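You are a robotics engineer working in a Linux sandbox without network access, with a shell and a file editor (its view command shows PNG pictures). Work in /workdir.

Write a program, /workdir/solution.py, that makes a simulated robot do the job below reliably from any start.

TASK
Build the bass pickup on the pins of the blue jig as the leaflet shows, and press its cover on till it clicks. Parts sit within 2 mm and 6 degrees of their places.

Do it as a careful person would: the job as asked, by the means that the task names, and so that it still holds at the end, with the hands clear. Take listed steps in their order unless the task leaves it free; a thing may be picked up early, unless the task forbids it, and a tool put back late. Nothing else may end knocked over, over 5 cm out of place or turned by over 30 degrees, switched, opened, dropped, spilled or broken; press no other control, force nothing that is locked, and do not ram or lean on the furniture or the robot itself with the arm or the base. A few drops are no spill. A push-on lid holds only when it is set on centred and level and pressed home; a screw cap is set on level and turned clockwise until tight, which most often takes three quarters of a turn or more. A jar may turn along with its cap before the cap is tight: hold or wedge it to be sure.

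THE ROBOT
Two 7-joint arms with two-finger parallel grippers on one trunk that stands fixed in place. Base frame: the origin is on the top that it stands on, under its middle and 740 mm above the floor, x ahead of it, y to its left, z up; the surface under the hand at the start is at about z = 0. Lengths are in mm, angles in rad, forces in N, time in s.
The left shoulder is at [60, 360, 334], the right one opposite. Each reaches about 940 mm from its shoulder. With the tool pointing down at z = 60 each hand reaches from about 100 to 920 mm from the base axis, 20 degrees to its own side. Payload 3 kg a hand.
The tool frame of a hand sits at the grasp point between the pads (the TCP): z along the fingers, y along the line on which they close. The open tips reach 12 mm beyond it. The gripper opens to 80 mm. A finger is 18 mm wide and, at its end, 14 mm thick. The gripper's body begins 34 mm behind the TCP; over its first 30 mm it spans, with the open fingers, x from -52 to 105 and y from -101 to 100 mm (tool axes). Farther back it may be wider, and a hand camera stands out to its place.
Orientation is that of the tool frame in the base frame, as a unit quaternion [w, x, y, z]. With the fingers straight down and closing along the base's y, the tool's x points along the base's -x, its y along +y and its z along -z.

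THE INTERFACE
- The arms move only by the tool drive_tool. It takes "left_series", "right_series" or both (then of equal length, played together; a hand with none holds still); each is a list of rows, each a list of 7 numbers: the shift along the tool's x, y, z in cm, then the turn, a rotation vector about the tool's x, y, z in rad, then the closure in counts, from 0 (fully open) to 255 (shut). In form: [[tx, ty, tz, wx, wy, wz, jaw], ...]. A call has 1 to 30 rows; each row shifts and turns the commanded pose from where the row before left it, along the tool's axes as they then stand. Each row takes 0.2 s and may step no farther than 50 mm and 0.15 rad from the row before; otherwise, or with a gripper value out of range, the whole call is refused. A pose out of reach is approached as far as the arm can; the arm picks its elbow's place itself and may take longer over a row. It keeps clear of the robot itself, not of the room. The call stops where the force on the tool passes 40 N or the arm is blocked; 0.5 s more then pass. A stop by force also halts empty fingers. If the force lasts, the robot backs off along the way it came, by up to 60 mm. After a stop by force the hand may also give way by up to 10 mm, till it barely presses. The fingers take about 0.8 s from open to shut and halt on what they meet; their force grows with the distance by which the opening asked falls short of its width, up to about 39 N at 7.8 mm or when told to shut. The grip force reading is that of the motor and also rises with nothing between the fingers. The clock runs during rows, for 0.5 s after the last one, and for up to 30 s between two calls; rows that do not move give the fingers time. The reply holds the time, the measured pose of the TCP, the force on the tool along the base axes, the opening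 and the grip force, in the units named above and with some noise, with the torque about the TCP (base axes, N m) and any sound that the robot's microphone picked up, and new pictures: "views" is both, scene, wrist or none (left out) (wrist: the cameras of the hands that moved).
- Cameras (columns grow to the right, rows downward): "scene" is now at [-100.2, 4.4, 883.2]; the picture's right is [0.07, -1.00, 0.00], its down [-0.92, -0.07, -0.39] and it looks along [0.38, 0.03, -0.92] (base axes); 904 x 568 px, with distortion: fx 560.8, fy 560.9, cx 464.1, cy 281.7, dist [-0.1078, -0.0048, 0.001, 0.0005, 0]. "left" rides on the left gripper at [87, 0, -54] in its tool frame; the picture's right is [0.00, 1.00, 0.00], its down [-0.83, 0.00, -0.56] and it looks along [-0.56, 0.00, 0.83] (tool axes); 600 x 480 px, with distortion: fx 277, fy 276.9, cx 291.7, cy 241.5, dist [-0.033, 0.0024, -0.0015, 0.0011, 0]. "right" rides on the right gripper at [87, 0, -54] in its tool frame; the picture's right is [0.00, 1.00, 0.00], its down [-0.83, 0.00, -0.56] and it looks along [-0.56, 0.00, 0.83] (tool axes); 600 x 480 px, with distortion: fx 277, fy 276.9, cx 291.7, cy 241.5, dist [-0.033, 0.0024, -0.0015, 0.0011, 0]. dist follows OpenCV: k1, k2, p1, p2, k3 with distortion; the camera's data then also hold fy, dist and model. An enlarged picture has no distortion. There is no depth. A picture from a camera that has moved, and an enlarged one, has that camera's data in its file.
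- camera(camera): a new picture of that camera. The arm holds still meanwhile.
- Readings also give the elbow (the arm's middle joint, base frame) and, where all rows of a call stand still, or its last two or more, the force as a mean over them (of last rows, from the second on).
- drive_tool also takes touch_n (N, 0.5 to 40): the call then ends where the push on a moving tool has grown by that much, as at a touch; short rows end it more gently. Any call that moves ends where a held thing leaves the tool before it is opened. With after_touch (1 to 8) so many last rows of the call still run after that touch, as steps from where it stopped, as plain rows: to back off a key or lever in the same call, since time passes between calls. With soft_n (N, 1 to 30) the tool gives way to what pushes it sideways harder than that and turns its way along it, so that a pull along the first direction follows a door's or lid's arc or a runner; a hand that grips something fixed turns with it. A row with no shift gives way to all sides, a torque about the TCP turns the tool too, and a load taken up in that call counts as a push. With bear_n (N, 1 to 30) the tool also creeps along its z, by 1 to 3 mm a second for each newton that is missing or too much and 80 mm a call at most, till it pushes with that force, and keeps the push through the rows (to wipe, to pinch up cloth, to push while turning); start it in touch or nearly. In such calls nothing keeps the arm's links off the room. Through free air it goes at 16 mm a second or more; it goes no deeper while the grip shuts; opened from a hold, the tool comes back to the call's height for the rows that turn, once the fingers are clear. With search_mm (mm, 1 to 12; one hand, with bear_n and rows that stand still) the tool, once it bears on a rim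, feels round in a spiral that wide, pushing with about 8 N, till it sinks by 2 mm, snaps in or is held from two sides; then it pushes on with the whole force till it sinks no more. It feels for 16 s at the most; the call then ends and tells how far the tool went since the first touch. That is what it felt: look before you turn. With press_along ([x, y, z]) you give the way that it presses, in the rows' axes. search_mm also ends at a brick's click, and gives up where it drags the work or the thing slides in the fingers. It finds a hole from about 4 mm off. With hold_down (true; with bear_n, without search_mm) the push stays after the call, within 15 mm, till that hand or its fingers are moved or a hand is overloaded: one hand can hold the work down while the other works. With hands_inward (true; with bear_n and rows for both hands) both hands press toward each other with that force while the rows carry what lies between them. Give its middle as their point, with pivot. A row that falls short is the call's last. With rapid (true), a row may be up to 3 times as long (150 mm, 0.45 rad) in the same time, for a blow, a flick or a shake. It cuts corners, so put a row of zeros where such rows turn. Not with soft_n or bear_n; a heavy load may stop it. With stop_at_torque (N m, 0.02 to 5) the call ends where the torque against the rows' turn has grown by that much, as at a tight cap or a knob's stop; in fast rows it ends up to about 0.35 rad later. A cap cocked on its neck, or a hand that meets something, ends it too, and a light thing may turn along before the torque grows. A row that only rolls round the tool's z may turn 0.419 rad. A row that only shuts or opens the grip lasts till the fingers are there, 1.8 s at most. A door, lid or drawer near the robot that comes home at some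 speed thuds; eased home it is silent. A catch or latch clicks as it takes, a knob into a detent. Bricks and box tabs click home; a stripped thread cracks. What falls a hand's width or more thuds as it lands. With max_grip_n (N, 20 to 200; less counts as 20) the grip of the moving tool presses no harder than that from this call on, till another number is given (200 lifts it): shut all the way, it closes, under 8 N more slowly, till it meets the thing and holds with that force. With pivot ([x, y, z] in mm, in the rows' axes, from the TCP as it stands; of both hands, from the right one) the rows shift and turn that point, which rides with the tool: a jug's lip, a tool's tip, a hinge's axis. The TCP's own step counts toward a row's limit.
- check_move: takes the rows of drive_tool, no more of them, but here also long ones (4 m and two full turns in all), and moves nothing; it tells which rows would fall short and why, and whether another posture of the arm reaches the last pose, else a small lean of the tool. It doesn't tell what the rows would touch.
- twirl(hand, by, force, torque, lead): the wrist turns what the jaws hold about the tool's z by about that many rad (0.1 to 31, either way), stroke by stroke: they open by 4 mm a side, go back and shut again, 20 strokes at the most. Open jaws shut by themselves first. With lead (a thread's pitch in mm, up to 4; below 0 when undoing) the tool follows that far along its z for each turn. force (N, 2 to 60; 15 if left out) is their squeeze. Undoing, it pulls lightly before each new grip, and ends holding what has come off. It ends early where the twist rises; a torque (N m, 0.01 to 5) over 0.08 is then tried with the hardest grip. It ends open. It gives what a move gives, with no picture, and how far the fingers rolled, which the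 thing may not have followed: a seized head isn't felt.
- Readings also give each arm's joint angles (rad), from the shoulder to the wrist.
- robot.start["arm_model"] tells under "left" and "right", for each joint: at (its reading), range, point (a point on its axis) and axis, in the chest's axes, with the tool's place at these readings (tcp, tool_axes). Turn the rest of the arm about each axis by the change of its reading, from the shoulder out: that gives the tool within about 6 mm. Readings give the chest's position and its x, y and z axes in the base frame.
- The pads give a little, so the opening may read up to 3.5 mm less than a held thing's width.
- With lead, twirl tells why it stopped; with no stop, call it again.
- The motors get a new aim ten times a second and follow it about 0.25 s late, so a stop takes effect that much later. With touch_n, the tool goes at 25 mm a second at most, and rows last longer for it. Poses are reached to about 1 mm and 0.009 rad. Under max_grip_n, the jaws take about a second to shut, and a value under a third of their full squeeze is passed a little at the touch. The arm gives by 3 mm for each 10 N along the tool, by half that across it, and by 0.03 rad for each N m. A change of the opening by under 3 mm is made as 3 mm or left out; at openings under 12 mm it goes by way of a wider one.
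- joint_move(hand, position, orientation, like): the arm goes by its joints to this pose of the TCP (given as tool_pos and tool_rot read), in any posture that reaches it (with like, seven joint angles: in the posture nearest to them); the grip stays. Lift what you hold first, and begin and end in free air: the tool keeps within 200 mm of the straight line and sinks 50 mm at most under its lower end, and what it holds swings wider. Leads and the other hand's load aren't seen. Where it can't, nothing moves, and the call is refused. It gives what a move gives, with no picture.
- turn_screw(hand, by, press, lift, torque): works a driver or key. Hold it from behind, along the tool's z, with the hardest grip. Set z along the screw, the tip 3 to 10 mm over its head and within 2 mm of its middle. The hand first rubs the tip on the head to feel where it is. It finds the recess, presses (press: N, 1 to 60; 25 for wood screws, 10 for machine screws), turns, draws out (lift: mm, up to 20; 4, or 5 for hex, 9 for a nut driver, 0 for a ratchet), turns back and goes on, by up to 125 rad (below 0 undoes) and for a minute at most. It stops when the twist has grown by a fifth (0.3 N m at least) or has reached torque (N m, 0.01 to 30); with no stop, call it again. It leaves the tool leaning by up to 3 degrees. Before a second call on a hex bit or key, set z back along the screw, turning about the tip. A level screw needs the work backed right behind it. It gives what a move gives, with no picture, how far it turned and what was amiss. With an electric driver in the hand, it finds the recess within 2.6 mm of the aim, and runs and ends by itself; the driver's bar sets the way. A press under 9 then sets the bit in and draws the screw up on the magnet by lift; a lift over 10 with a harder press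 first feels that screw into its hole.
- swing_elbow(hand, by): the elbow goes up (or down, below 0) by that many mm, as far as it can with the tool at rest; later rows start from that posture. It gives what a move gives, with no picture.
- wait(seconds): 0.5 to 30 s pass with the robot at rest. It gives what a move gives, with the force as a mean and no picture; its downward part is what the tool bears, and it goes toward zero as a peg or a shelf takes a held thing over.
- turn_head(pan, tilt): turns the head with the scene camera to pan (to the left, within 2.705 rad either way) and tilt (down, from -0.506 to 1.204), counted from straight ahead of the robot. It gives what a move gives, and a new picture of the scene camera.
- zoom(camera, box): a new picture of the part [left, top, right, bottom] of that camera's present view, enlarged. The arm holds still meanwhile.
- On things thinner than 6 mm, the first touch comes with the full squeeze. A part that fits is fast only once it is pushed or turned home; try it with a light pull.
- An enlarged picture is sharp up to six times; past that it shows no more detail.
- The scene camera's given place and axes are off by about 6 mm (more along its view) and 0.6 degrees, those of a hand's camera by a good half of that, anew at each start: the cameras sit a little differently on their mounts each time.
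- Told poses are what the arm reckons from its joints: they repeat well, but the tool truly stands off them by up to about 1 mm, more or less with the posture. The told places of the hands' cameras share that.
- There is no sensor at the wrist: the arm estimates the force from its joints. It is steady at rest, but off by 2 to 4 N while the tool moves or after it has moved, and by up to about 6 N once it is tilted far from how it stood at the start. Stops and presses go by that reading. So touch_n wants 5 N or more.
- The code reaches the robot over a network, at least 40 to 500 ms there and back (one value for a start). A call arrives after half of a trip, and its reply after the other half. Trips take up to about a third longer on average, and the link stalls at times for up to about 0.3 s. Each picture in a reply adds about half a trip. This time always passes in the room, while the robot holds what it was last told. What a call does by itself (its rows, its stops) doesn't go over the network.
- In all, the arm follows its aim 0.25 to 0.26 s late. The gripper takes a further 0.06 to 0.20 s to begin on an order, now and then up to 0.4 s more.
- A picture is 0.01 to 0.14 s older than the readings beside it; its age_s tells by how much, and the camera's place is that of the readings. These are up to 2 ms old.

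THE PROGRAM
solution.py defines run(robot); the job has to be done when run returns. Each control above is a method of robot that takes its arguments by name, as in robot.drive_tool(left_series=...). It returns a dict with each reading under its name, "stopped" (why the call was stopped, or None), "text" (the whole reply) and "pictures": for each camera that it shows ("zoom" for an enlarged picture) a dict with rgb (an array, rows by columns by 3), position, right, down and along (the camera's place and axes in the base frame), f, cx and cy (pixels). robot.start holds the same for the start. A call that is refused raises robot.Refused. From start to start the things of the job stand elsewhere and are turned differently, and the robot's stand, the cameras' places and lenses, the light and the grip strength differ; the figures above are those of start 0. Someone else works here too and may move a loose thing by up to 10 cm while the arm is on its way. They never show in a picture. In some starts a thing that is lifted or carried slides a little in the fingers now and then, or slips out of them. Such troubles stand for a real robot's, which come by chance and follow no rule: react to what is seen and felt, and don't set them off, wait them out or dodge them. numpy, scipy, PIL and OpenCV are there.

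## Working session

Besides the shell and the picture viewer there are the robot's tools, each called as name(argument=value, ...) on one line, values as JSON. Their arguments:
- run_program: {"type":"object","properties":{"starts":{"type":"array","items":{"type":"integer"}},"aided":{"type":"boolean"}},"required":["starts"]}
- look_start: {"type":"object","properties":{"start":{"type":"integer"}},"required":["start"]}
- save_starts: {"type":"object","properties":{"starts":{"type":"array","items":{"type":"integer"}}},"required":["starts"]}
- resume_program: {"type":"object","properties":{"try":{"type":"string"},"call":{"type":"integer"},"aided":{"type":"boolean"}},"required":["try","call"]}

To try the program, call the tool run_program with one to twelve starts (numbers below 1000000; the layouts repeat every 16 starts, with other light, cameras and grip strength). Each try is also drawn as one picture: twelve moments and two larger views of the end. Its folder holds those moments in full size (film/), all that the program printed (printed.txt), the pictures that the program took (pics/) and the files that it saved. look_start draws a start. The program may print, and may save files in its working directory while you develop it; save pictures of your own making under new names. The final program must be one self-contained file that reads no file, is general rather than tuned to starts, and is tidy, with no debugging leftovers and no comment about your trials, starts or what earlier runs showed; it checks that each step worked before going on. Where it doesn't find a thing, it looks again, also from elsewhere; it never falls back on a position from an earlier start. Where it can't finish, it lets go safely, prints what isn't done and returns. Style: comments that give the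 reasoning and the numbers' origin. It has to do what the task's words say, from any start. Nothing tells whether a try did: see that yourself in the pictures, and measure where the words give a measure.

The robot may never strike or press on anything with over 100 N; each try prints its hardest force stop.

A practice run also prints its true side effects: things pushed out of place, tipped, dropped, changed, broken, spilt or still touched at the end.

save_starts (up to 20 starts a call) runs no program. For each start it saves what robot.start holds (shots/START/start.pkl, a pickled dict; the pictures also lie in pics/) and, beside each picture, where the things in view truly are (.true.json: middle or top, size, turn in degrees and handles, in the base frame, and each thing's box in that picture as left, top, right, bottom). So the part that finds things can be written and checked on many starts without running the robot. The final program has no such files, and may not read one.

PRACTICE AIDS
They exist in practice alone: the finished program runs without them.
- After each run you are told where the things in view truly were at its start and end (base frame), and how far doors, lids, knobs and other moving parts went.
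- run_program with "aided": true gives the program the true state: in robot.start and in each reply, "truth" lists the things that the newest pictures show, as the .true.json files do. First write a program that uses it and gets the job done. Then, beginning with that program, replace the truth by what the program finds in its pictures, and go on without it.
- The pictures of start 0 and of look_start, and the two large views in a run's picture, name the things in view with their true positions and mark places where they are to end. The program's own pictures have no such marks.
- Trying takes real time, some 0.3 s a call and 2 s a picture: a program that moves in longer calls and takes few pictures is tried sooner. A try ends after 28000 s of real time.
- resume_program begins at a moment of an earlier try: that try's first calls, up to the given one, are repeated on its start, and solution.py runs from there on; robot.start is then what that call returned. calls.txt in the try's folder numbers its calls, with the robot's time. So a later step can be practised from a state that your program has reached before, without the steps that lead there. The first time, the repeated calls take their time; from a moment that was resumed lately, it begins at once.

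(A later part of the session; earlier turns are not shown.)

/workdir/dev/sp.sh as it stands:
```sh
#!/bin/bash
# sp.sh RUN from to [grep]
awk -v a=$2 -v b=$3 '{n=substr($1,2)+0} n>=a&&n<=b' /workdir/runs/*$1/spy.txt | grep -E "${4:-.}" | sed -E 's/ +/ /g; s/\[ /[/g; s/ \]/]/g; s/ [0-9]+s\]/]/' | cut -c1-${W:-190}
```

```bash
cd /workdir; cat dev/parts/80_job*; wc -l dev/parts/*
```

```text
# ---------------------------------------------------------------- the job
# Where to try again when a part meets a rim: mm along and across it, about its play in the seat.
NUDGES = ((0, 0), (0, 0), (0.7, 0), (-0.7, 0), (0, 0.5), (0, -0.5), (1.4, 0), (-1.4, 0))
# How far onto a spacer's top a pad's edge presses to tip it. Its rounding takes up 2 mm; from
# 3.5 mm on, the spacer slides.
OVERLAPS = (2.5, 2.5, 2.0, 3.0, 2.5, 1.5, 2.2, 2.8)
PLAY = 5.0                                # mm that the fingers open to let go in a seat
ROUNDS = 20                               # of moves and setbacks for one step


class Unfinished(Exception):
    """A step failed in every round."""


def on_its_side(opening):
    """Only its width tells a spacer that lies on its side: 7.8 mm reads as 6.5, and 6.8 as 5.5."""
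    return 6 < opening < 8


def tipping(grip, side, overlap):
    """The tool's poses that tip a spacer off its side, from a grip on it and 16 mm open. It is
    nearly square, so a push only slides it. Instead, one pad's edge presses 1.2 mm onto the far
    edge of its top and follows that edge round. The hand is rolled, to keep off the near edge."""
    edge = pose((0, 8 * side, TIP))
    spot = flat(*grip[:2, 3], yaw_of(grip) + np.pi) @ hand_pose((0, 0, 0), 0)
    return [spot @ pose((0, side * (ahead - overlap), -height), (side * 17 * DEG, 0, 0)) @ inverse(edge)
            for ahead, height in ((4, 10.3), (4, 6.3), (8.9, 5.6), (11.9, 3.5))]


class Job:
    """Builds the pickup part by part, with one arm at a time."""

    def __init__(self, robot):
        self.robot, self.room, readings = robot, Room(), dict(robot.start)
        self.arms = [Arm(robot, side, self.room, readings) for side in ("right", "left")]
        self.arms[0].other, self.arms[1].other = self.arms[::-1]
        self.planner = Planner(self.room, self.arms)
        self.eyes = Eyes(robot, self.room, self.arms, self.planner)
        self.stale = True                 # the table has to be looked over before the next move

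    def build(self):
        """The leaflet's steps. The places follow from the parts' sizes."""
        # Until the leaflets are seen, the hands keep out of the room that they may take.
        self.room.fixtures = [(LEVEL, np.array([[(450, -900, 0), (900, 900, 270)]]), 0)]
        for arm in self.arms:
            self.insist(f"setting up the {arm.side} arm", self.set_up, arm)
        jig = self.insist("finding the jig", self.eyes.find_jig)
        plate = self.fit_part(Seat(PLATE, jig, (0, 0, 19.3), entry=9, tips=4, offsets=[-38]))
        for side in SIDES:
            self.fit_part(Seat(SPACER, plate, (0, side * 20.95, 1.9), entry=12.5, tips=3.6, offsets=[0, 20, -20]))
        self.fit_part(Seat(MAGNET, plate, (0, 0, 1.9), entry=12.5, tips=5, offsets=[0, 20, -20]))
        # One finger of the second coil comes down over the first, so that coil is held higher.
        coils = [self.fit_part(Seat(COIL, plate, (0, -ROW_Y, 9.8), entry=4.6, tips=6, offsets=[0, 19, -19])),
                 self.fit_part(Seat(COIL, plate, (0, ROW_Y, 9.8), entry=13, tips=10, offsets=[0, 19, -19]))]
        for coil, x in itertools.product(coils, POLE_XS):
            self.fit_part(Seat(POLE, coil, (x, 0, -5), entry=18, tips=17, offsets=GRIPS[POLE][1]))
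        seat = Seat(COVER, plate, (0, 0, 1.9), entry=27, tips=8, offsets=[0])
        self.insist("checking the cover", self.eyes.check_seat, self.fit_part(seat), seat)

    def insist(self, what, step, *details):
        """Repeat a step till it gives a result, from cleared hands after each setback."""
        troubled = False
        for _ in range(ROUNDS):
            try:
                if troubled:
                    self.clear_hands()
                troubled, result = False, step(*details)
                if result:
                    return result
            except (Setback, self.robot.Refused) as why:
                print(f"{what}: {why}")
                troubled = self.stale = True
        raise Unfinished(what)

    def set_up(self, arm):
        arm.drive((shifted(arm.aim, z=max(0, 350 - arm.aim[2, 3])), 40))
        arm.travel(PARKED)
        self.eyes.calibrate(arm)
        return True

    def fit_part(self, seat):
        thing = self.insist(f"fitting the {seat.shape.name}", self.make_move, seat)
        print(f"the {seat.shape.name} is fitted")
        return thing

    def make_move(self, seat):
        """One move toward filling a seat. Gives the part once it sits there."""
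        if self.stale:
            self.eyes.survey(COUNTS)
            self.stale = False
        move = self.planner.next_move(seat)
        try:
            move = self.approach(move, seat)
            (self.take if move.grip.width else self.drag)(move)
            if move.arm.held:
                return self.insert(move, seat) if move.seated else self.put_down(move.arm, move.goal)
            if move.seated and not move.grip.width:
                return self.confirm(move.thing, seat)
        except Setback:
            self.planner.failed.append(move.grip.tool)
            raise

    # ---- getting hold of a part
    def approach(self, move, seat):
        """Bring a hand over a part and look at it, till the best move starts from right there."""
        for _ in range(5):
            arm, last = move.arm, move
            arm.other.travel(PARKED)
            arm.set_opening(80)
            arm.travel(move.posture)
            self.eyes.examine(arm, move.thing)
            move = self.planner.next_move(seat)
            if move.thing is last.thing and move.arm is arm:
                arm.travel(move.posture)
                return move
        raise Setback("each look changes the plan")

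    def come_down(self, move):
        """Lower the fingers from the hover to the grip, feeling for anything in their way."""
        arm, tool = move.arm, move.grip.tool
        arm.opening = move.grip.opening
        arm.drive((shifted(tool, z=HOVER), 10), (shifted(tool, z=HOVER), 10))
        if not arm.can_drive(tool):
            raise Setback("the arm cannot get down to it")
        arm.drive((shifted(tool, z=6), 5), (tool, 3), touch_n=8)
        if np.linalg.norm(between(tool, arm.tool)[:3]) > (4 if move.thing.perched else 2):
            raise Setback("the fingers met something on their way down")

    def take(self, move):
        arm, thing = move.arm, move.thing
        self.come_down(move)
        arm.set_opening(0)
        if thing.shape is SPACER and not thing.perched and apart(arm.aim, thing.at) < 5:
            self.tip_over(arm, thing)
        # The pads give, so the opening reads up to 3.5 mm less than the width.
        if not -3.5 < arm.width - move.grip.width < 1.5:
            why = Setback(f"the fingers closed to {arm.width} mm, which is not the {thing.shape.name}")
            arm.set_opening(max(move.grip.opening, arm.width + 5))
            self.eyes.disbelieve(thing)
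            raise why
        arm.take_up(thing)
        arm.rise()
        if thing.shape is SPACER and on_its_side(arm.width):
            raise Setback("the spacer is on its side, with no room to tip it over")

    def tip_over(self, arm, thing):
        """Get a spacer that the fingers have closed on off its side, if the hand has room."""
        grip, solids = arm.aim, self.room.solids(thing)
        for overlap in OVERLAPS:
            strokes = [tipping(grip, side, overlap) for side in SIDES]
            strokes = [stroke for stroke in strokes if hand_gaps(stroke, solids).all()
                       and solids.box_gaps(stroke, finger_boxes(16)).min() > 0]
            if not (on_its_side(arm.width) and strokes and solids.box_gaps(grip, finger_boxes(0, 34))[0] > 0
                    and arm.can_drive(*strokes[0])):
                return
            over, start, *rest = strokes[0]
            arm.set_opening(16)
            arm.drive((shifted(grip, z=9), 3), (over, 3), (over, 3))
            # The arm follows its aim to about 1 mm, which is all that the overlap allows.
            start, *rest = (shifted(at, *(over - arm.tool)[:3, 3]) for at in (start, *rest))
            arm.drive((start, 1.5), (start, 1), (start, 1), *[(at, 0.8) for at in rest], touch_n=20)
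            arm.opening = 34
            arm.drive((shifted(arm.aim, z=8), 3), (shifted(grip, z=9), 3))
            arm.drive((grip, 2), touch_n=15)
            arm.set_opening(0)

    def drag(self, move):
        arm = move.arm
        self.come_down(move)
        start = shifted(move.grip.tool, z=-move.grip.press)
        end = move.goal @ inverse(move.thing.at) @ start
        reply = arm.drive((start, 1), (end, 4), touch_n=20)
        # The tips draw back first, so that they do not lift the part's edge.
        arm.drive((shifted(arm.aim, *unit(start[:2, 3] - end[:2, 3]) * 3 * (not move.grip.press)), 2))
        arm.rise()
        # Whether the part came along shows only in a new look; if not, the next try differs.
        self.planner.failed.append(move.grip.tool)
        self.room.lose(move.thing)
        self.stale = True
        if reply["stopped"]:
            raise Setback("the drag was stopped")

    # ---- getting rid of it
    def carry(self, arm, goal):
        """Bring the held part to HOVER mm over a pose."""
        posture, _ = self.planner.reach(arm, goal @ inverse(arm.hold), self.room.solids(arm.held))
        if posture is None:
            raise Setback("the arm cannot bring it there")
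        arm.travel(posture)

    def put_down(self, arm, goal):
        thing = arm.held
        self.carry(arm, goal)
        tool = goal @ inverse(arm.hold)
        arm.drive((shifted(tool, z=8), 5), (shifted(tool, z=-0.7), 1.5), touch_n=8)
        arm.let_go(12)
        arm.rise()
        stands = thing.shape is POLE and abs(goal[2, 2]) > 0.7
        thing.at, thing.exact, thing.perched = flat(*thing.middle[:2]) if stands else goal, False, False

    def lower(self, move, seat):
        """Lower the held part into its seat, as far as the fingers have room."""
        arm, thing, base = move.arm, move.thing, seat.base
        place = inverse(base.at) @ move.goal
        self.carry(arm, shifted(move.goal, z=seat.entry / 2))
        for nudge in NUDGES:
            self.eyes.check_hold(arm)
            self.eyes.check_base(arm, base)
            goal = base.at @ flat(*nudge) @ place
            tool, heights = goal @ inverse(arm.hold), np.arange(0, seat.entry, 0.25)
            room = self.room.solids(thing).box_gaps([shifted(tool, z=z) for z in heights],
                                                    finger_boxes(move.grip.width, move.grip.width + PLAY))
            low = heights[np.argmax(room > min(0.4, room.max() - 0.01))]
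            over = shifted(tool, z=seat.entry + 4)
            if arm.drive((shifted(over, z=12), 5), (over, 4), touch_n=12)["stopped"]:
                raise Setback(f"something is in the way of the {thing.shape.name}")
            # The arm follows its aim to about 1 mm, and the seats have less play: aim off by as much.
            tool = shifted(tool, *np.clip(over - arm.tool, -2, 2)[:2, 3])
            arm.drive((shifted(tool, z=seat.entry + 2), 1.5), (shifted(tool, z=low), 1.5), touch_n=12)
            short = thing.at[2, 3] - goal[2, 3] - low
            if thing.shape is COVER and short < 4.5:
                arm.drive(*[(arm.aim, 1)] * 12, bear_n=28)
            if arm.clicked if thing.shape is COVER else short < 1.6:
                return
            arm.rise()
        raise Setback(f"the {thing.shape.name} does not go in")

    def insert(self, move, seat):
        arm, thing = move.arm, move.thing
        try:
            self.lower(move, seat)
            arm.let_go(PLAY)
        except Setback:
            # A part that slips out right over its seat may well have fallen into it.
            if arm.held or thing.shape is COVER or apart(thing.at, move.goal) > 5:
                raise
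        arm.rise()
        return self.confirm(thing, seat)

    def confirm(self, thing, seat):
        if thing not in self.room.things:
            self.room.things.append(thing)
        # A cover that has clicked is never taken again: the pickup would come off the jig with it.
        thing.fitted = thing.shape is COVER or self.eyes.check_seat(thing, seat)
        if not thing.fitted:
            raise Setback(f"the {thing.shape.name} does not sit at its place")
        return thing

    def clear_hands(self):
        """Lift the hands away, and put what they hold on an open spot."""
        for arm in self.arms:
            if arm.tool[2, 3] < 90:
                arm.rise()
            if arm.held:
                goal = self.planner.open_spot(arm, arm.joints, arm.held, arm.hold, arm.rest)
                if goal is None:
                    raise Setback(f"there is no room to put the {arm.held.shape.name} down")
                self.put_down(arm, goal)
        for arm in self.arms:
            arm.travel(PARKED)


def run(robot):
    job = Job(robot)
    try:
        job.build()
        print("the pickup is built and its cover has clicked")
    except Unfinished as step:
        print(f"not done: {step}, and the steps after it")
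    try:
        job.insist("clearing the hands", lambda: job.clear_hands() or True)
    except Unfinished as step:
        print(f"not done: {step}")
     9 dev/parts/00_head.py
    93 dev/parts/10_base.py
   104 dev/parts/20_shapes.py
   140 dev/parts/30_sight.py
   134 dev/parts/40_arm.py
   184 dev/parts/50_room.py
   170 dev/parts/55_survey.py
   287 dev/parts/60_motion.py
   307 dev/parts/70_plan.py
   250 dev/parts/75_eyes.py
   273 dev/parts/80_job.py
  1951 total
```

```bash
cd /workdir; cat dev/parts/60_motion*; W=220 dev/sp.sh 055_start124 1035 1062
```

```text
# ---------------------------------------------------------------- moving an arm
class Setback(Exception):
    """A step did not work out; the job goes on from what a new look shows."""


# Where the robot says a hand camera rides, in the tool's axes.
CAMERA = pose((86.65, 0, -53.65), (0, 0, 90 * DEG)) @ pose(turn=(-34.2 * DEG, 0, 0))
# Folded up over its own side of the table, an arm hides little and is out of the other's way.
PARKED = np.array([0, -0.5, 0, 2.3, 0, 1.34, 0])
HOVER = 40.0
# The most that each joint turns in one joint_move (rad), so that it keeps to the checked route.
STRIDES = np.array([0.8, 0.8, 0.8, 0.8, 1.2, 1.2, 2.5])
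RANDOM = np.random.default_rng(0)


class Arm:
    """One arm with its hand, its camera, and what it holds."""

    def __init__(self, robot, side, room, readings):
        self.robot, self.side, self.room, self.readings = robot, side, room, readings
        self.model = Kinematics(side, robot.start)
        self.other = None
        self.aim = self.tool              # the commanded pose, from which the next row counts
        self.opening = 80.0               # as commanded
        self.mount = np.eye(4)            # from the told camera to the true one
        self.clicked = False              # a click was heard since the last thing was taken up
        self.held = self.hold = None      # a thing, and its pose in the tool's axes
        self.span = self.rest = None      # the opening on it, and how it stood on its ground

    def read(self, name):
        return np.array(self.readings[f"{self.side}_{name}"], float)

    @property
    def tool(self):
        return pose(self.read("tool_pos"), Rotation.from_quat(np.roll(self.read("tool_rot"), -1)).as_rotvec())

    @property
    def joints(self):
        return self.read("joint angles")

    @property
    def width(self):
        return float(self.read("gripper_width"))

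    @property
    def parked(self):
        return abs(self.joints - PARKED).max() < 0.05

    def note(self, reply):
        self.readings.update(reply)
        self.clicked |= any(line.startswith("heard") and ("snap" in line or "click" in line)
                            for line in reply["text"].splitlines())
        thing = self.held
        if thing:
            thing.at = self.tool @ self.hold
            if self.width < self.span - 2.5 or "left the tool" in (reply["stopped"] or ""):
                self.held, self.aim = None, self.tool
                self.room.lose(thing)
                raise Setback(f"the {thing.shape.name} slipped out of the fingers")
        return reply

    def take_up(self, thing):
        self.held, self.hold, self.clicked = thing, inverse(self.tool) @ thing.at, False
        self.span, self.rest = self.width, thing.rest

    def let_go(self, play):
        """Open by so much more than the part's width; the pads have given by about 1 mm."""
        self.held = None
        self.set_opening(self.span + 1 + play)

    # ---- straight moves
    def rows(self, legs):
        """Rows through legs of (pose, mm a row); a row turns by 0.01 rad for each of those mm."""
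        rows, at, jaw = [], self.aim, round(255 * (1 - self.opening / 80))
        for goal, pace in legs:
            shift, turn = goal[:3, 3] - at[:3, 3], between(at, goal)[3:]
            count = int(max(np.linalg.norm(shift), 100 * np.linalg.norm(turn)) / pace - 0.01) + 1
            for i in range(count):
                local = shift @ (at @ pose(turn=turn * i / count))[:3, :3]
                rows.append([*(local / count / 10).tolist(), *(turn / count).tolist(), jaw])
            at = goal
        return rows

    def drive(self, *legs, **options):
        """Move along the legs. The reply's "stopped" tells whether something ended it early."""
        rows, path = self.rows(legs), [self.aim] + [goal for goal, _ in legs]
        for first in range(0, len(rows), 30):
            reply = self.note(self.robot.drive_tool(**{self.side + "_series": rows[first:first + 30]}, **options))
            short = reply["stopped"] or "out of reach" in reply["text"]
            if short:
                break
        # After a touch the next row counts from the path, as far along as the tool got; after
        # a press or any other early end, from where the tool is.
        self.aim, tool = path[-1], self.tool
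        if "row's line" in (reply["stopped"] or ""):
            line = [blend(a, b, share) for a, b in zip(path, path[1:]) for share in np.linspace(0, 1, 200)]
            self.aim = min(line, key=lambda at: np.linalg.norm(at[:3, 3] - tool[:3, 3]))
        elif short or "bear_n" in options:
            self.aim = tool
        # The robot may report a slip only in the call after the one in which the fingers showed it.
        return self.drive(*legs, **options) if "left the tool" in (reply["stopped"] or "") else reply

    def rise(self):
        """Up by HOVER, gently at first. Right beside its own base the robot only lets a hand rise
        that also draws away."""
        away = off_column(self.aim)
        way = np.r_[0.6 * unit(away) * (np.linalg.norm(away) < 125), 1]
        if self.drive((shifted(self.aim, *6 * way), 3), (shifted(self.aim, *HOVER * way), 12))["stopped"]:
            raise Setback("the hand is caught")

    def ask(self, *poses):
        """What the robot says to straight moves through these poses."""
        return self.robot.check_move(**{self.side + "_series": self.rows([(at, np.inf) for at in poses])})["text"]

    def can_drive(self, *poses):
        return "fall short" not in self.ask(*poses)

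    def may_reach(self, posture, tool):
        """Whether the robot will let the arm go to a posture, and down to a pose under it."""
        return self.self_gaps(posture, PARKED)[0] > SURE_GAP or not any(
            "no clear posture" in self.ask(at) for at in (self.model.tool(posture), tool))

    def set_opening(self, opening):
        self.opening = float(np.clip(opening, 0, 80))
        if abs(self.opening - self.width) > 1:
            # The second row allows for a gripper that begins late.
            self.drive((self.aim, 1), (self.aim, 1))

    # ---- postures and paths
    def self_gaps(self, joints, other_joints):
        return self.model.clearance(joints, np.hstack(self.other.model.spheres(other_joints))[0])

    def tool_boxes(self):
        boxes = finger_boxes(self.width)
        if self.held:
            corners = self.held.corners(self.hold)
            boxes = np.vstack([boxes, [[corners.min(0), corners.max(0)]]])
        return boxes

    def room_gaps(self, joints, solids):
        return solids.ball_gaps(np.hstack(self.model.spheres(joints)[1:]))

    def strain(self, joints):
        """How awkward postures are: the robot steers its rows toward an upright elbow, and cannot
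        follow them well near the end of a joint; it refuses a wrist rolled over and bent back."""
        return (abs(joints[:, 2]) + 0.6 * abs(joints[:, 4]) + 0.15 * abs(joints[:, 0])
                + 4 * (abs(joints[:, 4]) > 1.4) * (joints[:, 5] < 0.05)
                + 6 * np.maximum(0.3 - self.model.slack(joints), 0))

    def best_postures(self, poses, solids):
        """Clear postures for a series of nearby poses, each next to the one before, and their
        cost; None if there are none."""
        chain = cost = None
        for at in poses:
            joints = self.model.postures(at)
            if len(joints):
                own = self.self_gaps(joints, PARKED)
                joints, own = joints[own > LEAST_GAP], own[own > LEAST_GAP]
            if len(joints):
                room = self.room_gaps(joints, solids)
                extra = self.strain(joints) + squeeze(own) + 0.1 * np.maximum(12 - room, 0)
                joints, extra = joints[room > 3], extra[room > 3]
            if not len(joints):
                return None
            if chain is None:
                chain, cost = joints[:, None], extra
                continue
            change = abs(joints[:, None] - chain[:, -1]).max(2)
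            total = cost + np.where(change < 0.6, change, np.inf)
            chain, cost = np.concatenate([chain[total.argmin(1)], joints[:, None]], 1), total.min(1) + extra
        return (chain[cost.argmin()], cost.min() / len(poses)) if np.isfinite(cost.min()) else None

    def margins(self, joints, obstacles):
        """By how much each posture is clearer than a passing arm needs to be: of the robot itself,
        and with its links and its fingers of each of the obstacles."""
        origins, axes = self.model.frames(joints)
        tools = np.tile(np.eye(4), (len(joints), 1, 1))
        tools[:, :3, :3], tools[:, :3, 3] = axes[6], origins[6]
        return np.transpose([self.self_gaps(joints, self.other.joints) - SURE_GAP]
                            + [self.room_gaps(joints, solids) - 35 for solids in obstacles]
                            + [solids.box_gaps(tools, self.tool_boxes()) - 15 for solids in obstacles])

    def route(self, goal, refused):
        """A short chain of postures to the goal whose straight joint moves are clear: a lazy
        search through the two ends lifted, and more and more postures drawn round them."""
        # Kept 15 mm over a floor at 15, the hand also clears parts that were moved unseen.
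        obstacles, start = (Solids([layer(15)]), self.room.solids(self.held)), self.joints
        nodes = [start, goal]
        for end, lift in itertools.product((start, goal), (35, 100)):
            near = self.model.postures(shifted(self.model.tool(end), z=lift))
            nodes += sorted(near[abs(near - end).max(1) < 0.8], key=lambda joints: abs(joints - end).max())[:1]
        # An end may be closer to things than a passing arm should be; no closer, then, near it.
        allowed = np.minimum(self.margins(np.array([start, goal]), obstacles), 0) - 1
        known = {}

        def clear(a, b):
            if not any(abs(np.r_[a, b] - move).max() < 0.1 for move in refused):
                line = np.linspace(a, b, int(abs(b - a).max() / 0.04) + 2)
                near = np.clip(2 - 3 * abs(line[:, None] - np.array([start, goal])).max(2), 0, 1)
                return (self.margins(line, obstacles) > (near[..., None] * allowed).min(1)).all()

        for spread in (0, 0.2, 0.4, 0.6, 0.9):
            if spread:
                drawn = RANDOM.dirichlet((0.6, 0.6, 0.6), 60) @ [start, goal, PARKED]
                drawn += spread * RANDOM.normal(size=drawn.shape)
                drawn = np.clip(drawn, self.model.limits[0] + 0.1, self.model.limits[1] - 0.1)
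                nodes += list(drawn[(self.margins(drawn, obstacles) > 0).all(1)][:25])
            lengths = 0.3 + np.linalg.norm((np.array(nodes)[:, None] - nodes) * (2, 2, 1.5, 2, 1, 1, 0.5), axis=2)
            for _ in range(150):
                for (i, j), good in known.items():
                    lengths[i, j] *= bool(good)
                before = dijkstra(lengths, indices=0, return_predecessors=True)[1]
                if before[1] < 0:
                    break
                path = [1]
                while path[0]:
                    path.insert(0, before[path[0]])
                for i, j in zip(path, path[1:]):
                    if (i, j) not in known:
                        known[i, j] = clear(nodes[i], nodes[j])
                    if not known[i, j]:
                        break
                else:
                    return [nodes[i] for i in path[1:]]
        raise Setback("no clear way for the arm")

    def travel(self, goal):
        """Go to a posture by the joints. joint_move knows nothing of the room and picks its own
        way, so it gets short pieces of a checked route."""
        refused = []
        for attempt in range(8):
            if abs(goal - self.joints).max() < 0.03:
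                return
            for node in self.route(goal, refused):
                start = self.joints
                pieces = np.linspace(start, node, int((abs(node - start) / STRIDES).max()) + 2)[1:]
                if not all(self.stride(piece, wary=attempt < 5) for piece in pieces):
                    refused.append(np.r_[start, node])
                    break
            if abs(between(self.aim, self.model.tool(goal))).max() < 0.01:
                # joint_move answers while the arm is still up to 1.5 mm from rest.
                self.note(self.robot.wait(seconds=0.5))
                return
        raise Setback("the robot finds no way there")

    def stride(self, joints, wary):
        """Go one piece of a route; whether the arm got to that posture. Right beside the robot,
        joint_move may refuse or swing far off the line, so rows follow the line there instead."""
        line = np.linspace(self.joints, joints, 7)
        poses, reply = [self.model.tool(step) for step in line[1:]], None
        if not wary or self.self_gaps(line, self.other.joints).min() > SURE_GAP:
            with contextlib.suppress(self.robot.Refused):
                reply = self.note(self.robot.joint_move(
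                    hand=self.side, position=poses[-1][:3, 3].tolist(), like=joints.tolist(),
                    orientation=np.roll(Rotation.from_matrix(poses[-1][:3, :3]).as_quat(), 1).tolist()))
                self.aim = self.tool if reply["stopped"] else poses[-1]
        if not reply and self.can_drive(*poses):
            reply = self.drive(*[(at, 12) for at in poses])
        if reply and reply["stopped"]:
            raise Setback(f"the arm was stopped on its way: {reply['stopped']}")
        # In rows the arm picks its own elbow, and the rest of the route may no longer hold.
        return reply and abs(self.joints - joints).max() < 0.2

    # ---- the hand's camera
    def look(self, points, border=8.0):
        """An enlarged view of these points and border mm round them."""
        camera = self.tool @ CAMERA @ self.mount
        local = apply(inverse(camera), points)
        local[:, 2] = np.maximum(local[:, 2], 10)
        lens = self.robot.start["pictures"][self.side]
        size = np.array(lens["rgb"].shape[1::-1])
        scale = lens["f"] / local[:, 2:]
        uv = local[:, :2] * scale + (lens["cx"], lens["cy"])
        low, high = (uv - border * scale).min(0), (uv + border * scale).max(0)
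        # Past six times a picture gains nothing.
        span = size * np.clip(((high - low) / size).max(), 1 / 6, 1)
        corner = np.clip((low + high - span) / 2, 0, size - span)
        picture = self.robot.zoom(camera=self.side, box=np.r_[corner, corner + span].tolist())["pictures"]["zoom"]
        # The picture's axes are told more finely than the tool's; its place is taken from the
        # tool's, so that both share one error.
        camera = told_camera(picture)
        camera[:3, 3] = self.read("tool_pos") + camera[:3, :3] @ CAMERA[:3, :3].T @ CAMERA[:3, 3]
        tool = camera @ inverse(CAMERA)
        view = View(picture, camera @ self.mount, [(tool, finger_boxes(self.width))])
        view.tool = tool
        return view

[1039] drive {'touch_n': 8} off [-0.01 -0.32 0.4 -0.06 0.05 0.19] F [0.3 -0.2 2.9] T [-0.2 0.07 0.26] z 19.7
[1040] took cover w 56.7 hold [-0.02 0.02 19.6 179.94 0.05 179.81]
[1041] route left [0.89 0.5 -0.02 2.17 0.02 0.46 -3.13] -> [1.17 0.78 0.01 1.44 0. 0.93 -0.41] [1.17 0.83 0.01 1.43 -0. 0.88 -0.41]
[1046] fit check_hold cover pic 1046 sup 0.80 d [-0.06 -0.04 0.14 0.04 -0.05 -0.01] at [339.54 -308.33 75.04 -0.46 -0.02 -90.57]
[1046] fit check_hold cover pic 1046 sup 0.80 d [-0.01 -0.03 0.11 0.05 -0.07 0.01] at [339.54 -308.38 75.01 -0.44 -0.04 -90.55]
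[1047] fit check_base baseplate pic 1047 sup 0.89 d [0.38 -0.17 0.21 0.01 -0.07 -0.11] at [339.6 -308.09 20.36 0.01 -0.07 89.59]
[1048] drive {'touch_n': 12} off [-0.11 -0.01 -0.18 0.01 -0.17 0.23] F [1. -2.1 0.8] T [0.12 0.11 0.29] z 72.9
[1049] drive {'touch_n': 12} off [0.59 -0.03 -1.38 0.01 -0.17 0.23] F [2. 0.3 4.8] T [-0.08 0.24 0.17] z 43.1
[1050] drive_tool left heard: snap F [-2.8, 14.8, 26.4] w 56.7
[1050] drive {'bear_n': 28} off [0.19 0.07 -0.08 0.01 -0.01 -0.09] F [-2.8 14.8 26.4] T [-0.01 0.36 0.18] z 41.8
[1052] drive_tool left stopped in row 3 (left hand): the force on the tool passed its limit at 40 N (the readings are from after the stop); the commanded pose is now the measured one F [0.9, 1.4, 1.1] w 62.7
[1052] fitting the cover: the hand is caught
[1053] route left [1.15 0.87 0.04 1.43 -0.04 0.84 -0.39] -> [0.73 0.17 0.05 1.97 -0.13 1.01 -0.08] [0. -0.5 0. 2.3 0. 1.34 0.]
[1061] FIND {'block': 1, 'cover': 1} -> 1.6s
```

```bash
cd /workdir; ls runs/055_start124 | head -20; grep -nE "^ *10(4[6-9]|5[0-3])\b" runs/055_start124/calls.txt | cut -c1-600; tail -20 runs/055_start124/printed.txt; ls runs/055_start124/pics | tail -60 | head -30
```

```text
calls.txt
film
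film.png
log.pkl
pics
printed.txt
solution.py
spy.txt
survey1056.pkl
survey1093.pkl
survey115.pkl
survey168.pkl
survey207.pkl
survey254.pkl
survey299.pkl
survey342.pkl
survey494.pkl
survey62.pkl
survey634.pkl
1046:1046 1884.6 s zoom
1047:1047 1894.1 s zoom
1048:1048 1896.5 s drive_tool
1049:1049 1901.9 s drive_tool
1050:1050 1905.2 s drive_tool
1051:1051 1907.5 s drive_tool
1052:1052 1908.8 s drive_tool
1053:1053 1910.7 s drive_tool
[58] DROP baseplate at [ 280. -265.   70.]: [('aseplate', [272.0, -265.0, 25.0], 61, 5)]
[58] fitting the baseplate: the baseplate slipped out of the fingers
[111] fitting the baseplate: the fingers met something on their way down
[164] fitting the baseplate: the fingers met something on their way down
[203] fitting the baseplate: the baseplate slipped out of the fingers
[250] fitting the baseplate: the fingers met something on their way down
[296] fitting the baseplate: the fingers met something on their way down
[339] fitting the baseplate: the baseplate is not where it was seen
[490] DROP spacer at [318.   6.  59.]: [('e spacer', [318.0, 6.0, 4.0], 139, 0)]
[490] fitting the spacer: the spacer slipped out of the fingers
[630] DROP pole at [ 383. -324.   83.]: [('le piece', [395.0, -324.0, 5.0], -90, 90)]
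[630] fitting the pole: the pole slipped out of the fingers
[1052] fitting the cover: the hand is caught
[1093] fitting the cover: no loose cover is in sight
[1128] not done: DEV no loose cover is in sight, and the steps after it
734_zoom.json
734_zoom.png
759_zoom.json
759_zoom.png
760_zoom.json
760_zoom.png
777_zoom.json
777_zoom.png
799_zoom.json
799_zoom.png
821_zoom.json
821_zoom.png
832_zoom.json
832_zoom.png
833_zoom.json
833_zoom.png
841_zoom.json
841_zoom.png
842_zoom.json
842_zoom.png
846_zoom.json
846_zoom.png
855_zoom.json
855_zoom.png
856_zoom.json
856_zoom.png
865_zoom.json
865_zoom.png
866_zoom.json
866_zoom.png
```

```bash
cd /workdir; grep -h "heard: snap\|bear_n" runs/05[45]_start*/spy.txt | cut -c1-200 | head -60; cat dev/spy.py
```

```text
[655 1010s]    drive_tool left heard: snap F [-5.6, 9.5, 27.7] w 56.6
[655 1010s]    drive {'bear_n': 28} off [-0.16  0.11 -0.36  0.05  0.1   0.06] F [-5.6  9.5 27.7] T [ 0.26 -0.03 -0.15] z 42.5
[467 623s]    drive_tool right heard: snap F [-8.5, -6.6, 28.7] w 56.7
[467 623s]    drive {'bear_n': 28} off [-0.8  -0.03  0.3  -0.03  0.01  0.12] F [-8.5 -6.6 28.7] T [-0.11  0.06 -0.1 ] z 41.9
[589 858s]    drive_tool left heard: snap F [-3.9, 13.0, 28.8] w 56.7
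[589 858s]    drive {'bear_n': 28} off [-0.26  0.57 -0.19  0.12 -0.04 -0.24] F [-3.9 13.  28.8] T [0.11 0.02 0.17] z 42.4
[644 1151s]    drive_tool right heard: snap F [-5.8, -10.7, 29.1] w 56.5
[644 1151s]    drive {'bear_n': 28} off [ 0.1  -0.66 -0.09 -0.08  0.21 -0.07] F [ -5.8 -10.7  29.1] T [-0.09  0.2   0.07] z 42.5
[1050 1905s]    drive_tool left heard: snap F [-2.8, 14.8, 26.4] w 56.7
[1050 1905s]    drive {'bear_n': 28} off [ 0.19  0.07 -0.08  0.01 -0.01 -0.09] F [-2.8 14.8 26.4] T [-0.01  0.36  0.18] z 41.8
[651 992s]    drive_tool left heard: snap F [-5.0, 10.5, 28.6] w 56.7
[651 992s]    drive {'bear_n': 28} off [-0.37 -0.16  0.08  0.01  0.06  0.23] F [-5.  10.5 28.6] T [ 0.09  0.02 -0.09] z 41.5
[528 723s]    drive_tool left heard: snap F [-6.0, 10.1, 27.9] w 56.7
[528 723s]    drive {'bear_n': 28} off [-0.23  0.33  0.2  -0.03 -0.01  0.08] F [-6.  10.1 27.9] T [0.05 0.1  0.13] z 42.4
[699 1235s]    drive_tool left heard: snap F [-8.1, 7.7, 28.1] w 56.6
[699 1235s]    drive {'bear_n': 28} off [-0.07 -0.09  0.1   0.06  0.2   0.12] F [-8.1  7.7 28.1] T [ 0.18 -0.17  0.09] z 41.8
# ---- DEV ONLY: instrumentation
import warnings; warnings.filterwarnings("ignore")
import pickle, time, sys, traceback
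np.set_printoptions(precision=2,suppress=True,linewidth=220)
SPY=dict(n=0,t=0,log=[],quiet=0,rd={})
def p6(a): return np.r_[a[:3,3],Rotation.from_matrix(a[:3,:3]).as_euler('xyz',degrees=True)]
def d6(a,b):
    d=between(a,b); d[3:]/=DEG; return d
_print=print
_spyfile=[]
def print(*a):
    if not _spyfile: _spyfile.append(open('spy.txt','w'))
    _print('[%d %.0fs]'%(SPY['n'],SPY['t']),*a,flush=True,file=_spyfile[0])
    if len(a)==1 and not a[0].startswith(' ') and 'is fitted' not in a[0]: _print('[%d]'%SPY['n'],a[0][:110])
class SpyRobot:
    def __init__(s,r): s.r=r; s.start=r.start; s.Refused=r.Refused
    def __getattr__(s,name):
        def call(**k):
            SPY['n']+=1
            try: r=getattr(s.r,name)(**k)
            except s.r.Refused as e:
                SPY['n']-=1; print('  REFUSED',name,str(e)[:150],k.get('hand'),np.array(SPY['rd'].get(k.get('hand','')+'_joint angles',0)),np.array(k.get('like',0))); raise
            SPY['rd'].update(r)
            SPY['t']=r.get('time',SPY['t'])
            if 'pictures' in r and 'zoom' in r['pictures']: r['pictures']['zoom']['n']=SPY['n']
            side=k.get('hand') or ('left' if 'left_series' in k else 'right')
            if name=='check_move':
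                if 'fall short' in r['text']: print('  check',r['text'][:200])
            elif name!='zoom':
                extra=[l for l in r['text'].split('\n') if l and not l.startswith(('time','left_','right_','chest','head','truth','[','right joints','left joints','stops so far'))]
                if r.get('stopped') or extra or 'bear_n' in k: print('  ',name,side,' / '.join(extra).replace('the force on the tool changed by as much as was asked; the commanded pose now lies on the row','TOUCH')[:330],'F',r[side+'_force'],'w',r[side+'_gripper_width'])
                if 'left the tool' in (r.get('stopped') or ''):
                    SPY['n']+=2; s.r.wait(seconds=1); t=s.r.camera(camera=side); print('  SLIP at',r[side+'_tool_pos'],[(x['name'],x['centre'],x['yaw'],x['tilt']) for x in t.get('truth',[]) if np.hypot(*(np.array(x['centre'])-r[side+'_tool_pos'])[:2])<90])
            return r
        return call
_View=View.__init__
def _vi(s,picture,camera,*a): _View(s,picture,camera,*a); s.n=picture.get('n',0)
View.__init__=_vi
_fit,_best=fit,best_fit
def _rec(shape,guess,at,sup,views,hiders,doubt):
    who=[f.name for f in traceback.extract_stack() if f.name in('calibrate','find_jig','examine','check_hold','check_base','check_seat','merit')]
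    if 'merit' in who or SPY['quiet']: return
    v=views[0]; name=getattr(shape,'name','fingers')
    print('   fit',who[-1] if who else '',name,'pic',v.n,'sup %.2f'%sup,'d',d6(guess,at),'at',p6(at))
    SPY['log'].append(dict(who=who,n=v.n,f=v.f,c=v.centre,pose=v.pose,tool=getattr(v,'tool',None),shape=name,guess=guess,at=at,sup=sup,hiders=list(hiders),doubt=doubt))
def fit(shape,guess,doubt,views,hiders=(),reach=1.5):
    at,sup=_fit(shape,guess,doubt,views,hiders,reach); _rec(shape,guess,at,sup,views,hiders,doubt); return at,sup
def best_fit(shape,guesses,doubt,views,hiders,reach):
    SPY['quiet']+=1
    try: at,sup=_best(shape,guesses,doubt,views,hiders,reach)
    finally: SPY['quiet']-=1
    _rec(shape,guesses[0],at,sup,views,hiders,doubt); return at,sup
def _wrap(cls,name,after):
    f=getattr(cls,name)
    def g(s,*a,**k):
        t0=time.process_time(); r=f(s,*a,**k); after(s,r,time.process_time()-t0,*a,**k); return r
    setattr(cls,name,g)
_wrap(Planner,'next_move',lambda s,m,dt,seat: print(' PLAN',m.thing.shape.name,m.thing.middle[:2].round(),'' if m.thing.upright else 'LYING','seat' if m.seated else 'carry' if m.grip.width else 'drag',m.arm.side,'lean %.0f'%(np.arcsin(m.grip.tool[2,0])/DEG),'yaw %.0f'%(wrap(yaw_of(m.grip.tool)+np.pi)/DEG),'open %.1f'%m.grip.opening,'cost %.1f'%m.cost,'to',m.goal[:2,3].round(),'q',m.posture,'%.1fs'%dt))
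_wrap(Map,'find',lambda s,F,dt,c,k: print(' FIND',{x.name:n for x,n in c.items() if n>0},'->',' '.join('%s%s(%.0f,%.0f|%.0f)'%(f.shape.name[:2],'' if f.upright else 'L',*f.middle[:2],100*f.support) for f in F),'%.1fs'%dt))
def _drv(s,r,dt,*legs,**o):
    if o: print('   drive',o,'off',d6(legs[-1][0],s.tool),'F',s.read('force'),'T',s.read('ft_torque'),'z %.1f'%s.tool[2,3])
_wrap(Arm,'drive',_drv)
_wrap(Arm,'take_up',lambda s,r,dt,t: print('   took',t.shape.name,'w',s.width,'hold',p6(s.hold)))
_wrap(Eyes,'check_seat',lambda s,r,dt,t,seat: print('  SEAT',t.shape.name,r,d6(seat.base.at@pose(seat.place),t.at)))
_wrap(Eyes,'find_jig',lambda s,r,dt: print(' scene corr',p6(s.scene),'jig',p6(r.at)))
_nm=Planner.next_move
def _nm2(s,seat):
    try: return _nm(s,seat)
    except Setback as e:
        SPY['lost']=SPY.get('lost',0)+1
        if SPY['lost']>=2: raise Unfinished('DEV '+str(e))
        raise
Planner.next_move=_nm2
_run=run
def run(robot):
    try: _run(SpyRobot(robot))
    except Exception: print(' ',traceback.format_exc()); _print('CRASH',traceback.format_exc()[-350:])
    finally:
        pickle.dump(SPY['log'],open('log.pkl','wb'))
_survey=Eyes.survey
def _sv(s,counts):
    T=lambda t: dict(shape=t.shape.name,at=t.at,exact=t.exact,fitted=t.fitted,perched=t.perched,support=t.support)
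    if s.room.fallen:
        pickle.dump(dict(n=SPY['n'],things=[T(t) for t in s.room.things],ghosts=[T(t) for t in s.planner.ghosts],fallen={k.name:v for k,v in s.room.fallen.items()},
            scene=s.scene,centre=s.centre,mounts=[a.mount for a in s.arms],rd={k:v for k,v in s.arms[0].readings.items() if k not in('pictures','truth')},
            start={k:v for k,v in s.robot.start.items() if k!='truth'}),open('survey%d.pkl'%SPY['n'],'wb'))
    _survey(s,counts)
    if s.room.fallen: print(' PERCHED',[(t.shape.name,t.middle.round(),'' if t.upright else 'L','%.2f'%t.support) for t in s.room.things if t.perched and not t.fitted])
Eyes.survey=_sv
def _rt(s,r,dt,goal,refused):
    if len(r)>1 or refused or s.self_gaps(s.joints,PARKED)[0]<35: print('   route',s.side,s.joints,'->',*r)
_wrap(Arm,'route',_rt)
```

View /workdir/runs/055_start124/film.png

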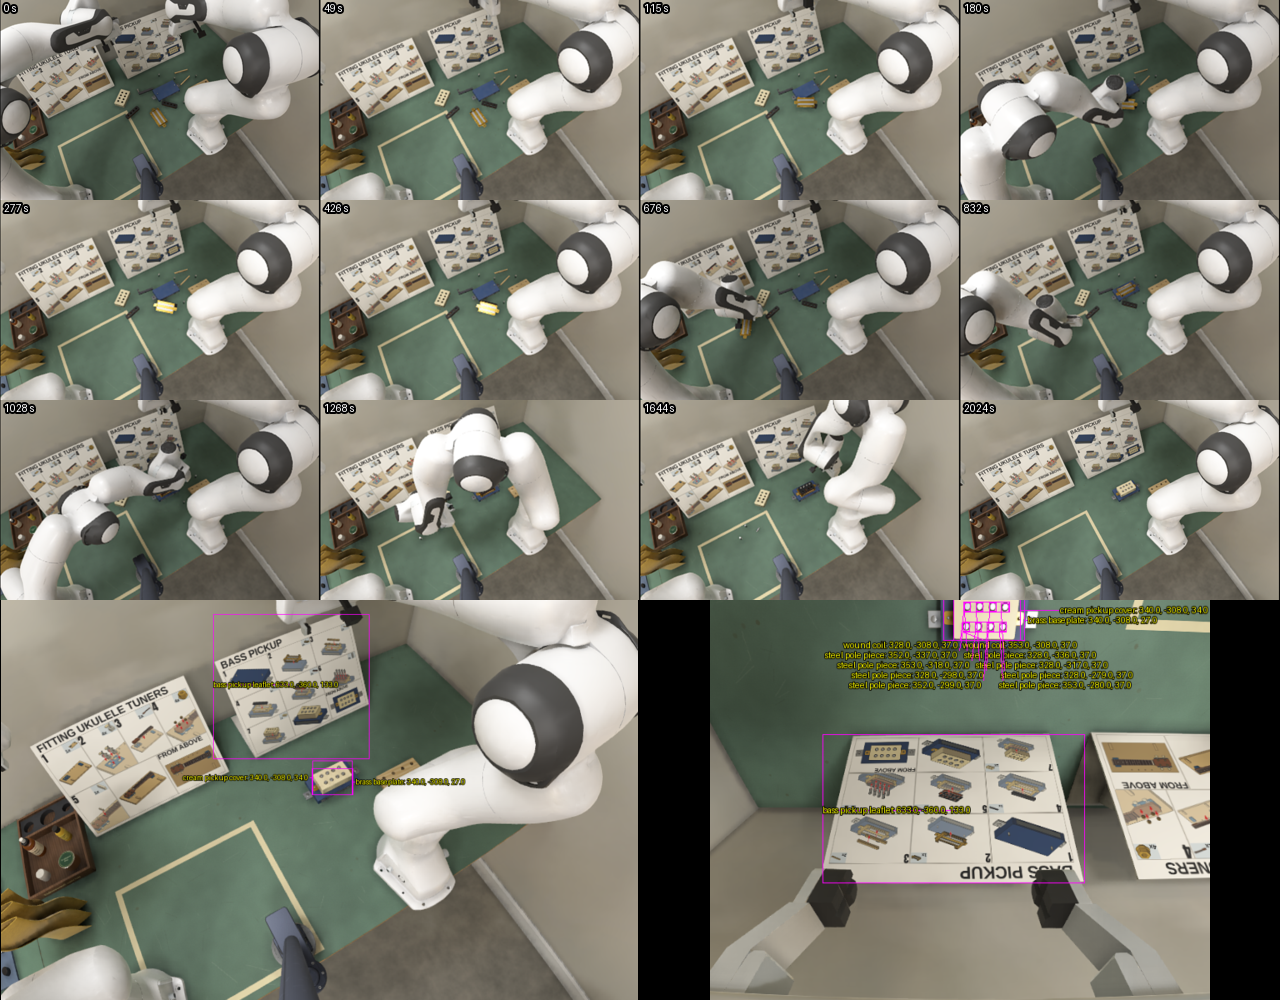

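```bash
cd /workdir; cat dev/parts/20_shapes*; ls runs/055_start124/pics | grep -E "^10[3-9]"; W=220 dev/sp.sh 055_start124 1025 1040
```

```text
# ---------------------------------------------------------------- shapes
MIRRORS = np.array([(a, b, 1) for a in SIDES for b in SIDES], float)


class Shape:
    """A thing as a body (boxes) and as a camera sees it (points on its edges). Its x runs along
    it, and its origin is the middle of its underside.

    boxes are (x0, x1, y0, y1, z0, z1, radius of the corners in plan), rings are level circles
    (x, y, z, radius, and how many degrees the two faces there look up); both are mirrored in x and y.
    An edge point is a row: the middle of its fillet, its direction, the normals of the two faces
    that meet there, and the fillet's radius."""

    def __init__(self, name, size, boxes=None, rings=(), fillet=0.3, pitch=4.0):
        self.name, self.size = name, np.array(size, float)
        length, width, height = size
        if boxes is None:
            boxes = [(-length / 2, length / 2, -width / 2, width / 2, 0, height, fillet)]
        boxes = np.unique([[*np.sort(np.reshape(box[:6], (3, 2)).T * mirror, 0).ravel(), box[6]]
                           for box in boxes for mirror in MIRRORS], axis=0)
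        self.boxes = boxes[:, :6].reshape(-1, 2, 3)
        rows = [row for box, corner in zip(self.boxes, boxes[:, 6])
                for row in self.box_edges(box, corner, fillet, pitch)]
        for x, y, z, radius, *ups in {(a * r[0], b * r[1], *r[2:]) for r in rings for a, b, _ in MIRRORS}:
            for angle in np.arange(15, 360, 30 if radius < 3 else 20) * DEG:
                out = np.array([np.cos(angle), np.sin(angle), 0])
                faces = np.ravel([out * np.cos(up * DEG) + (0, 0, np.sin(up * DEG)) for up in ups])
                rows.append([*(radius * out + (x, y, z)), -out[1], out[0], 0, *faces, 0])
        self.edges = np.array(sorted(rows))

    def box_edges(self, box, corner, fillet, pitch):
        for along, ends in itertools.product(range(3), itertools.product((0, 1), (0, 1))):
            across = [axis for axis in range(3) if axis != along]
            faces = np.eye(3)[across] * np.take(SIDES, ends)[:, None]
            first, last = box[:, along] + np.array([1, -1]) * (1 + (corner if along < 2 else 0))
            if last < first or along == 2 and corner > fillet:
                continue
            count = int((last - first) / pitch) + 3
            for place in first + (last - first) * (np.arange(count) + 0.5) / count:
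                point = np.full(3, place)
                point[across] = box[ends, across]
                # An edge stands free where three of the four quarters round it are air.
                quarters = point + 0.1 * MIRRORS[:, :2] @ faces
                if ((quarters[:, None] > self.boxes[:, 0]) & (quarters[:, None] < self.boxes[:, 1])
                        ).all(2).any(1).sum() == 1:
                    yield [*(point - fillet * faces.sum(0)), *np.eye(3)[along], *faces.ravel(), fillet]

    def outline(self, eye):
        """The edge points that face an eye, and their directions. On a fillet the edge lies where
        the sight line grazes it; a wide fillet seen full on shows no edge."""
        middle, along, one, two, radius = np.split(self.edges, [3, 6, 9, 12], axis=1)
        a, b = (((eye - middle) * face).sum(1, keepdims=True) for face in (one, two))
        grazed = a * b < 0
        points = middle + radius * unit(np.where(grazed, one * abs(b) + two * abs(a), one + two))
        seen = (grazed | (a > 0) & (radius < 1))[:, 0]
        if len(self.boxes) > 1:
            seen &= ~hidden(points, eye, self.boxes, -0.25 - 0.45 * radius.max())
        return points[seen], along[seen]


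def hidden(points, eye, boxes, grown):
    """Whether the sight line from each point to the eye runs through one of the boxes."""
    ray = (eye - points)[:, None] + 1e-9
    thin = (boxes[:, 1] - boxes[:, 0]) / 2 - 0.2
    grown = np.maximum(grown, -thin)
    a, b = (boxes[:, 0] - grown - points[:, None]) / ray, (boxes[:, 1] + grown - points[:, None]) / ray
    enter, leave = np.minimum(a, b).max(2), np.maximum(a, b).min(2)
    return ((leave > np.maximum(enter, 0.01)) & (enter < 1)).any(1)


# All sizes were measured in enlarged pictures of the hand cameras.
PIN_X, POLE_XS, ROW_Y = 57.0, (-28.5, -9.5, 9.5, 28.5), 12.2
JIG = Shape("jig", (184, 80.4, 19.3), fillet=2.5, pitch=6,
            boxes=[(-70.3, 70.3, -40.2, 40.2, -0.5, 19.3, 2.5), (60, 92, -11.9, 11.9, -0.2, 4.1, 0),
                   (55.6, 58.4, -1.4, 1.4, 10, 27.3, 9)],
            rings=[(PIN_X, 0, 28.3, 1.1, 45, 90), (PIN_X, 0, 27.3, 2.0, 0, 45)])
PLATE = Shape("baseplate", (129, 57.2, 14.4), pitch=7, rings=[(PIN_X, 0, 1.9, 2.4, 90, 90)],
              boxes=[(-48.6, 48.6, -28.6, 28.6, 0, 1.9, 1.5), (40, 64.5, -9, 9, 0, 1.9, 3.5),   # floor, ears
                     (44.6, 46.2, -26.2, 26.2, 0, 14.4, 0), (34.1, 46.2, 24.7, 26.2, 0, 14.4, 0),  # walls
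                     (-45, 45, 24.7, 26.2, 0, 4.8, 0), (-45, 45, 7.2, 17.1, 0, 4.8, 0)])       # lips, strips
SPACER = Shape("spacer", (88, 6.8, 7.8), fillet=0.4, pitch=5)
MAGNET = Shape("magnet", (88, 13.2, 7.9), fillet=0.4, pitch=5)
COIL = Shape("coil", (88, 23.7, 13), fillet=0.2, rings=[(x, 0, 13, 5.06, 90, 90) for x in POLE_XS],
             boxes=[(-44, 44, -11.85, 11.85, 0, 1.2, 6), (-44, 44, -11.85, 11.85, 11.8, 13, 6),
                    (-41, 41, -10.5, 10.5, 0.5, 12.5, 99)])
COVER = Shape("cover", (97.2, 57.2, 24.1), fillet=1.2,
              rings=[(x, ROW_Y, 24.1, 5.6, 90, 90) for x in POLE_XS])
BLOCK = Shape("block", (136, 70, 14), fillet=1.0, pitch=6, rings=[(x, 18, 14, 5.2, 90, 90) for x in (17, 51)])
# A square bar whose fillets are half as wide as itself is a cylinder.
POLE = Shape("pole", (9.4, 9.4, 24), fillet=4.7, pitch=3,
             rings=[(0, 0, 24, 3.75, 45, 90), (0, 0, 23, 4.7, 0, 45),
                    (0, 0, 1, 4.7, 0, -45), (0, 0, 0, 3.75, -45, -90)])


class OpenFingers:
    """The sharp edges of the open fingers that their own camera sees, in the tool's axes."""
    size = np.array([18, 108, 15])
    lines = np.array([[(8.7, 49.45, -4.5), (8.7, 49.45, 6)], [(8.7, 54.4, -4), (8.7, 54.4, 6)],
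                      [(8, 48.5, -5.4), (-8, 48.5, -5.4)], [(-8.85, 42, -5.4), (-8.95, 47.4, -5.4)],
                      [(8.7, 43, 9.65), (8.7, 52, 9.75)], [(8.7, 50, -5.75), (8.7, 53.6, -5.75)]])

    def outline(self, _):
        a, b = np.vstack([self.lines, self.lines * (1, -1, 1)]).swapaxes(0, 1)
        return np.vstack(np.linspace(a, b, 10)), np.tile(unit(b - a), (10, 1))
1032_zoom.json
1032_zoom.png
1041_zoom.json
1041_zoom.png
1042_zoom.json
1042_zoom.png
1050_zoom.json
1050_zoom.png
1051_zoom.json
1051_zoom.png
1055_zoom.json
1055_zoom.png
105_zoom.json
105_zoom.png
1066_zoom.json
1066_zoom.png
1067_zoom.json
1067_zoom.png
106_zoom.json
106_zoom.png
1075_zoom.json
1075_zoom.png
1076_zoom.json
1076_zoom.png
107_zoom.json
107_zoom.png
1081_zoom.json
1081_zoom.png
108_zoom.json
108_zoom.png
1090_zoom.json
1090_zoom.png
1091_zoom.json
1091_zoom.png
1099_zoom.json
1099_zoom.png
109_zoom.json
109_zoom.png
[1030] fit check_base coil pic 1030 sup 0.94 d [0.37 0.68 -0.56 0.06 -0.01 -0.16] at [327.98 -308.1 30.18 0.06 -0.01 89.76]
[1031] fit check_seat pole pic 1031 sup 0.98 d [-0. -0.06 0.2 0.42 -0.22 0.] at [328.16 -279.6 25.38 0.49 -0.22 89.76]
[1031] SEAT pole True [-0. -0.06 0.2 0.42 -0.22 0.]
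[1031] the pole is fitted
[1031] PLAN cover [424. -69.] seat left lean 0 yaw 132 open 65.2 cost 0.7 to [339. -308.] q [0.87 0.5 -0. 2.16 0. 0.47 -3.1] 0.2s
[1034] fit examine cover pic 1034 sup 0.83 d [-0.02 -0.15 0.13 -0.01 0.1 -0.06] at [423.76 -68.88 0.1 -0.1 0.31 132.39]
[1034] PLAN cover [424. -69.] seat left lean 0 yaw 132 open 65.2 cost 0.5 to [339. -308.] q [0.87 0.5 -0. 2.16 0. 0.47 -3.1] 0.2s
[1039] drive {'touch_n': 8} off [-0.01 -0.32 0.4 -0.06 0.05 0.19] F [0.3 -0.2 2.9] T [-0.2 0.07 0.26] z 19.7
[1040] took cover w 56.7 hold [-0.02 0.02 19.6 179.94 0.05 179.81]
```

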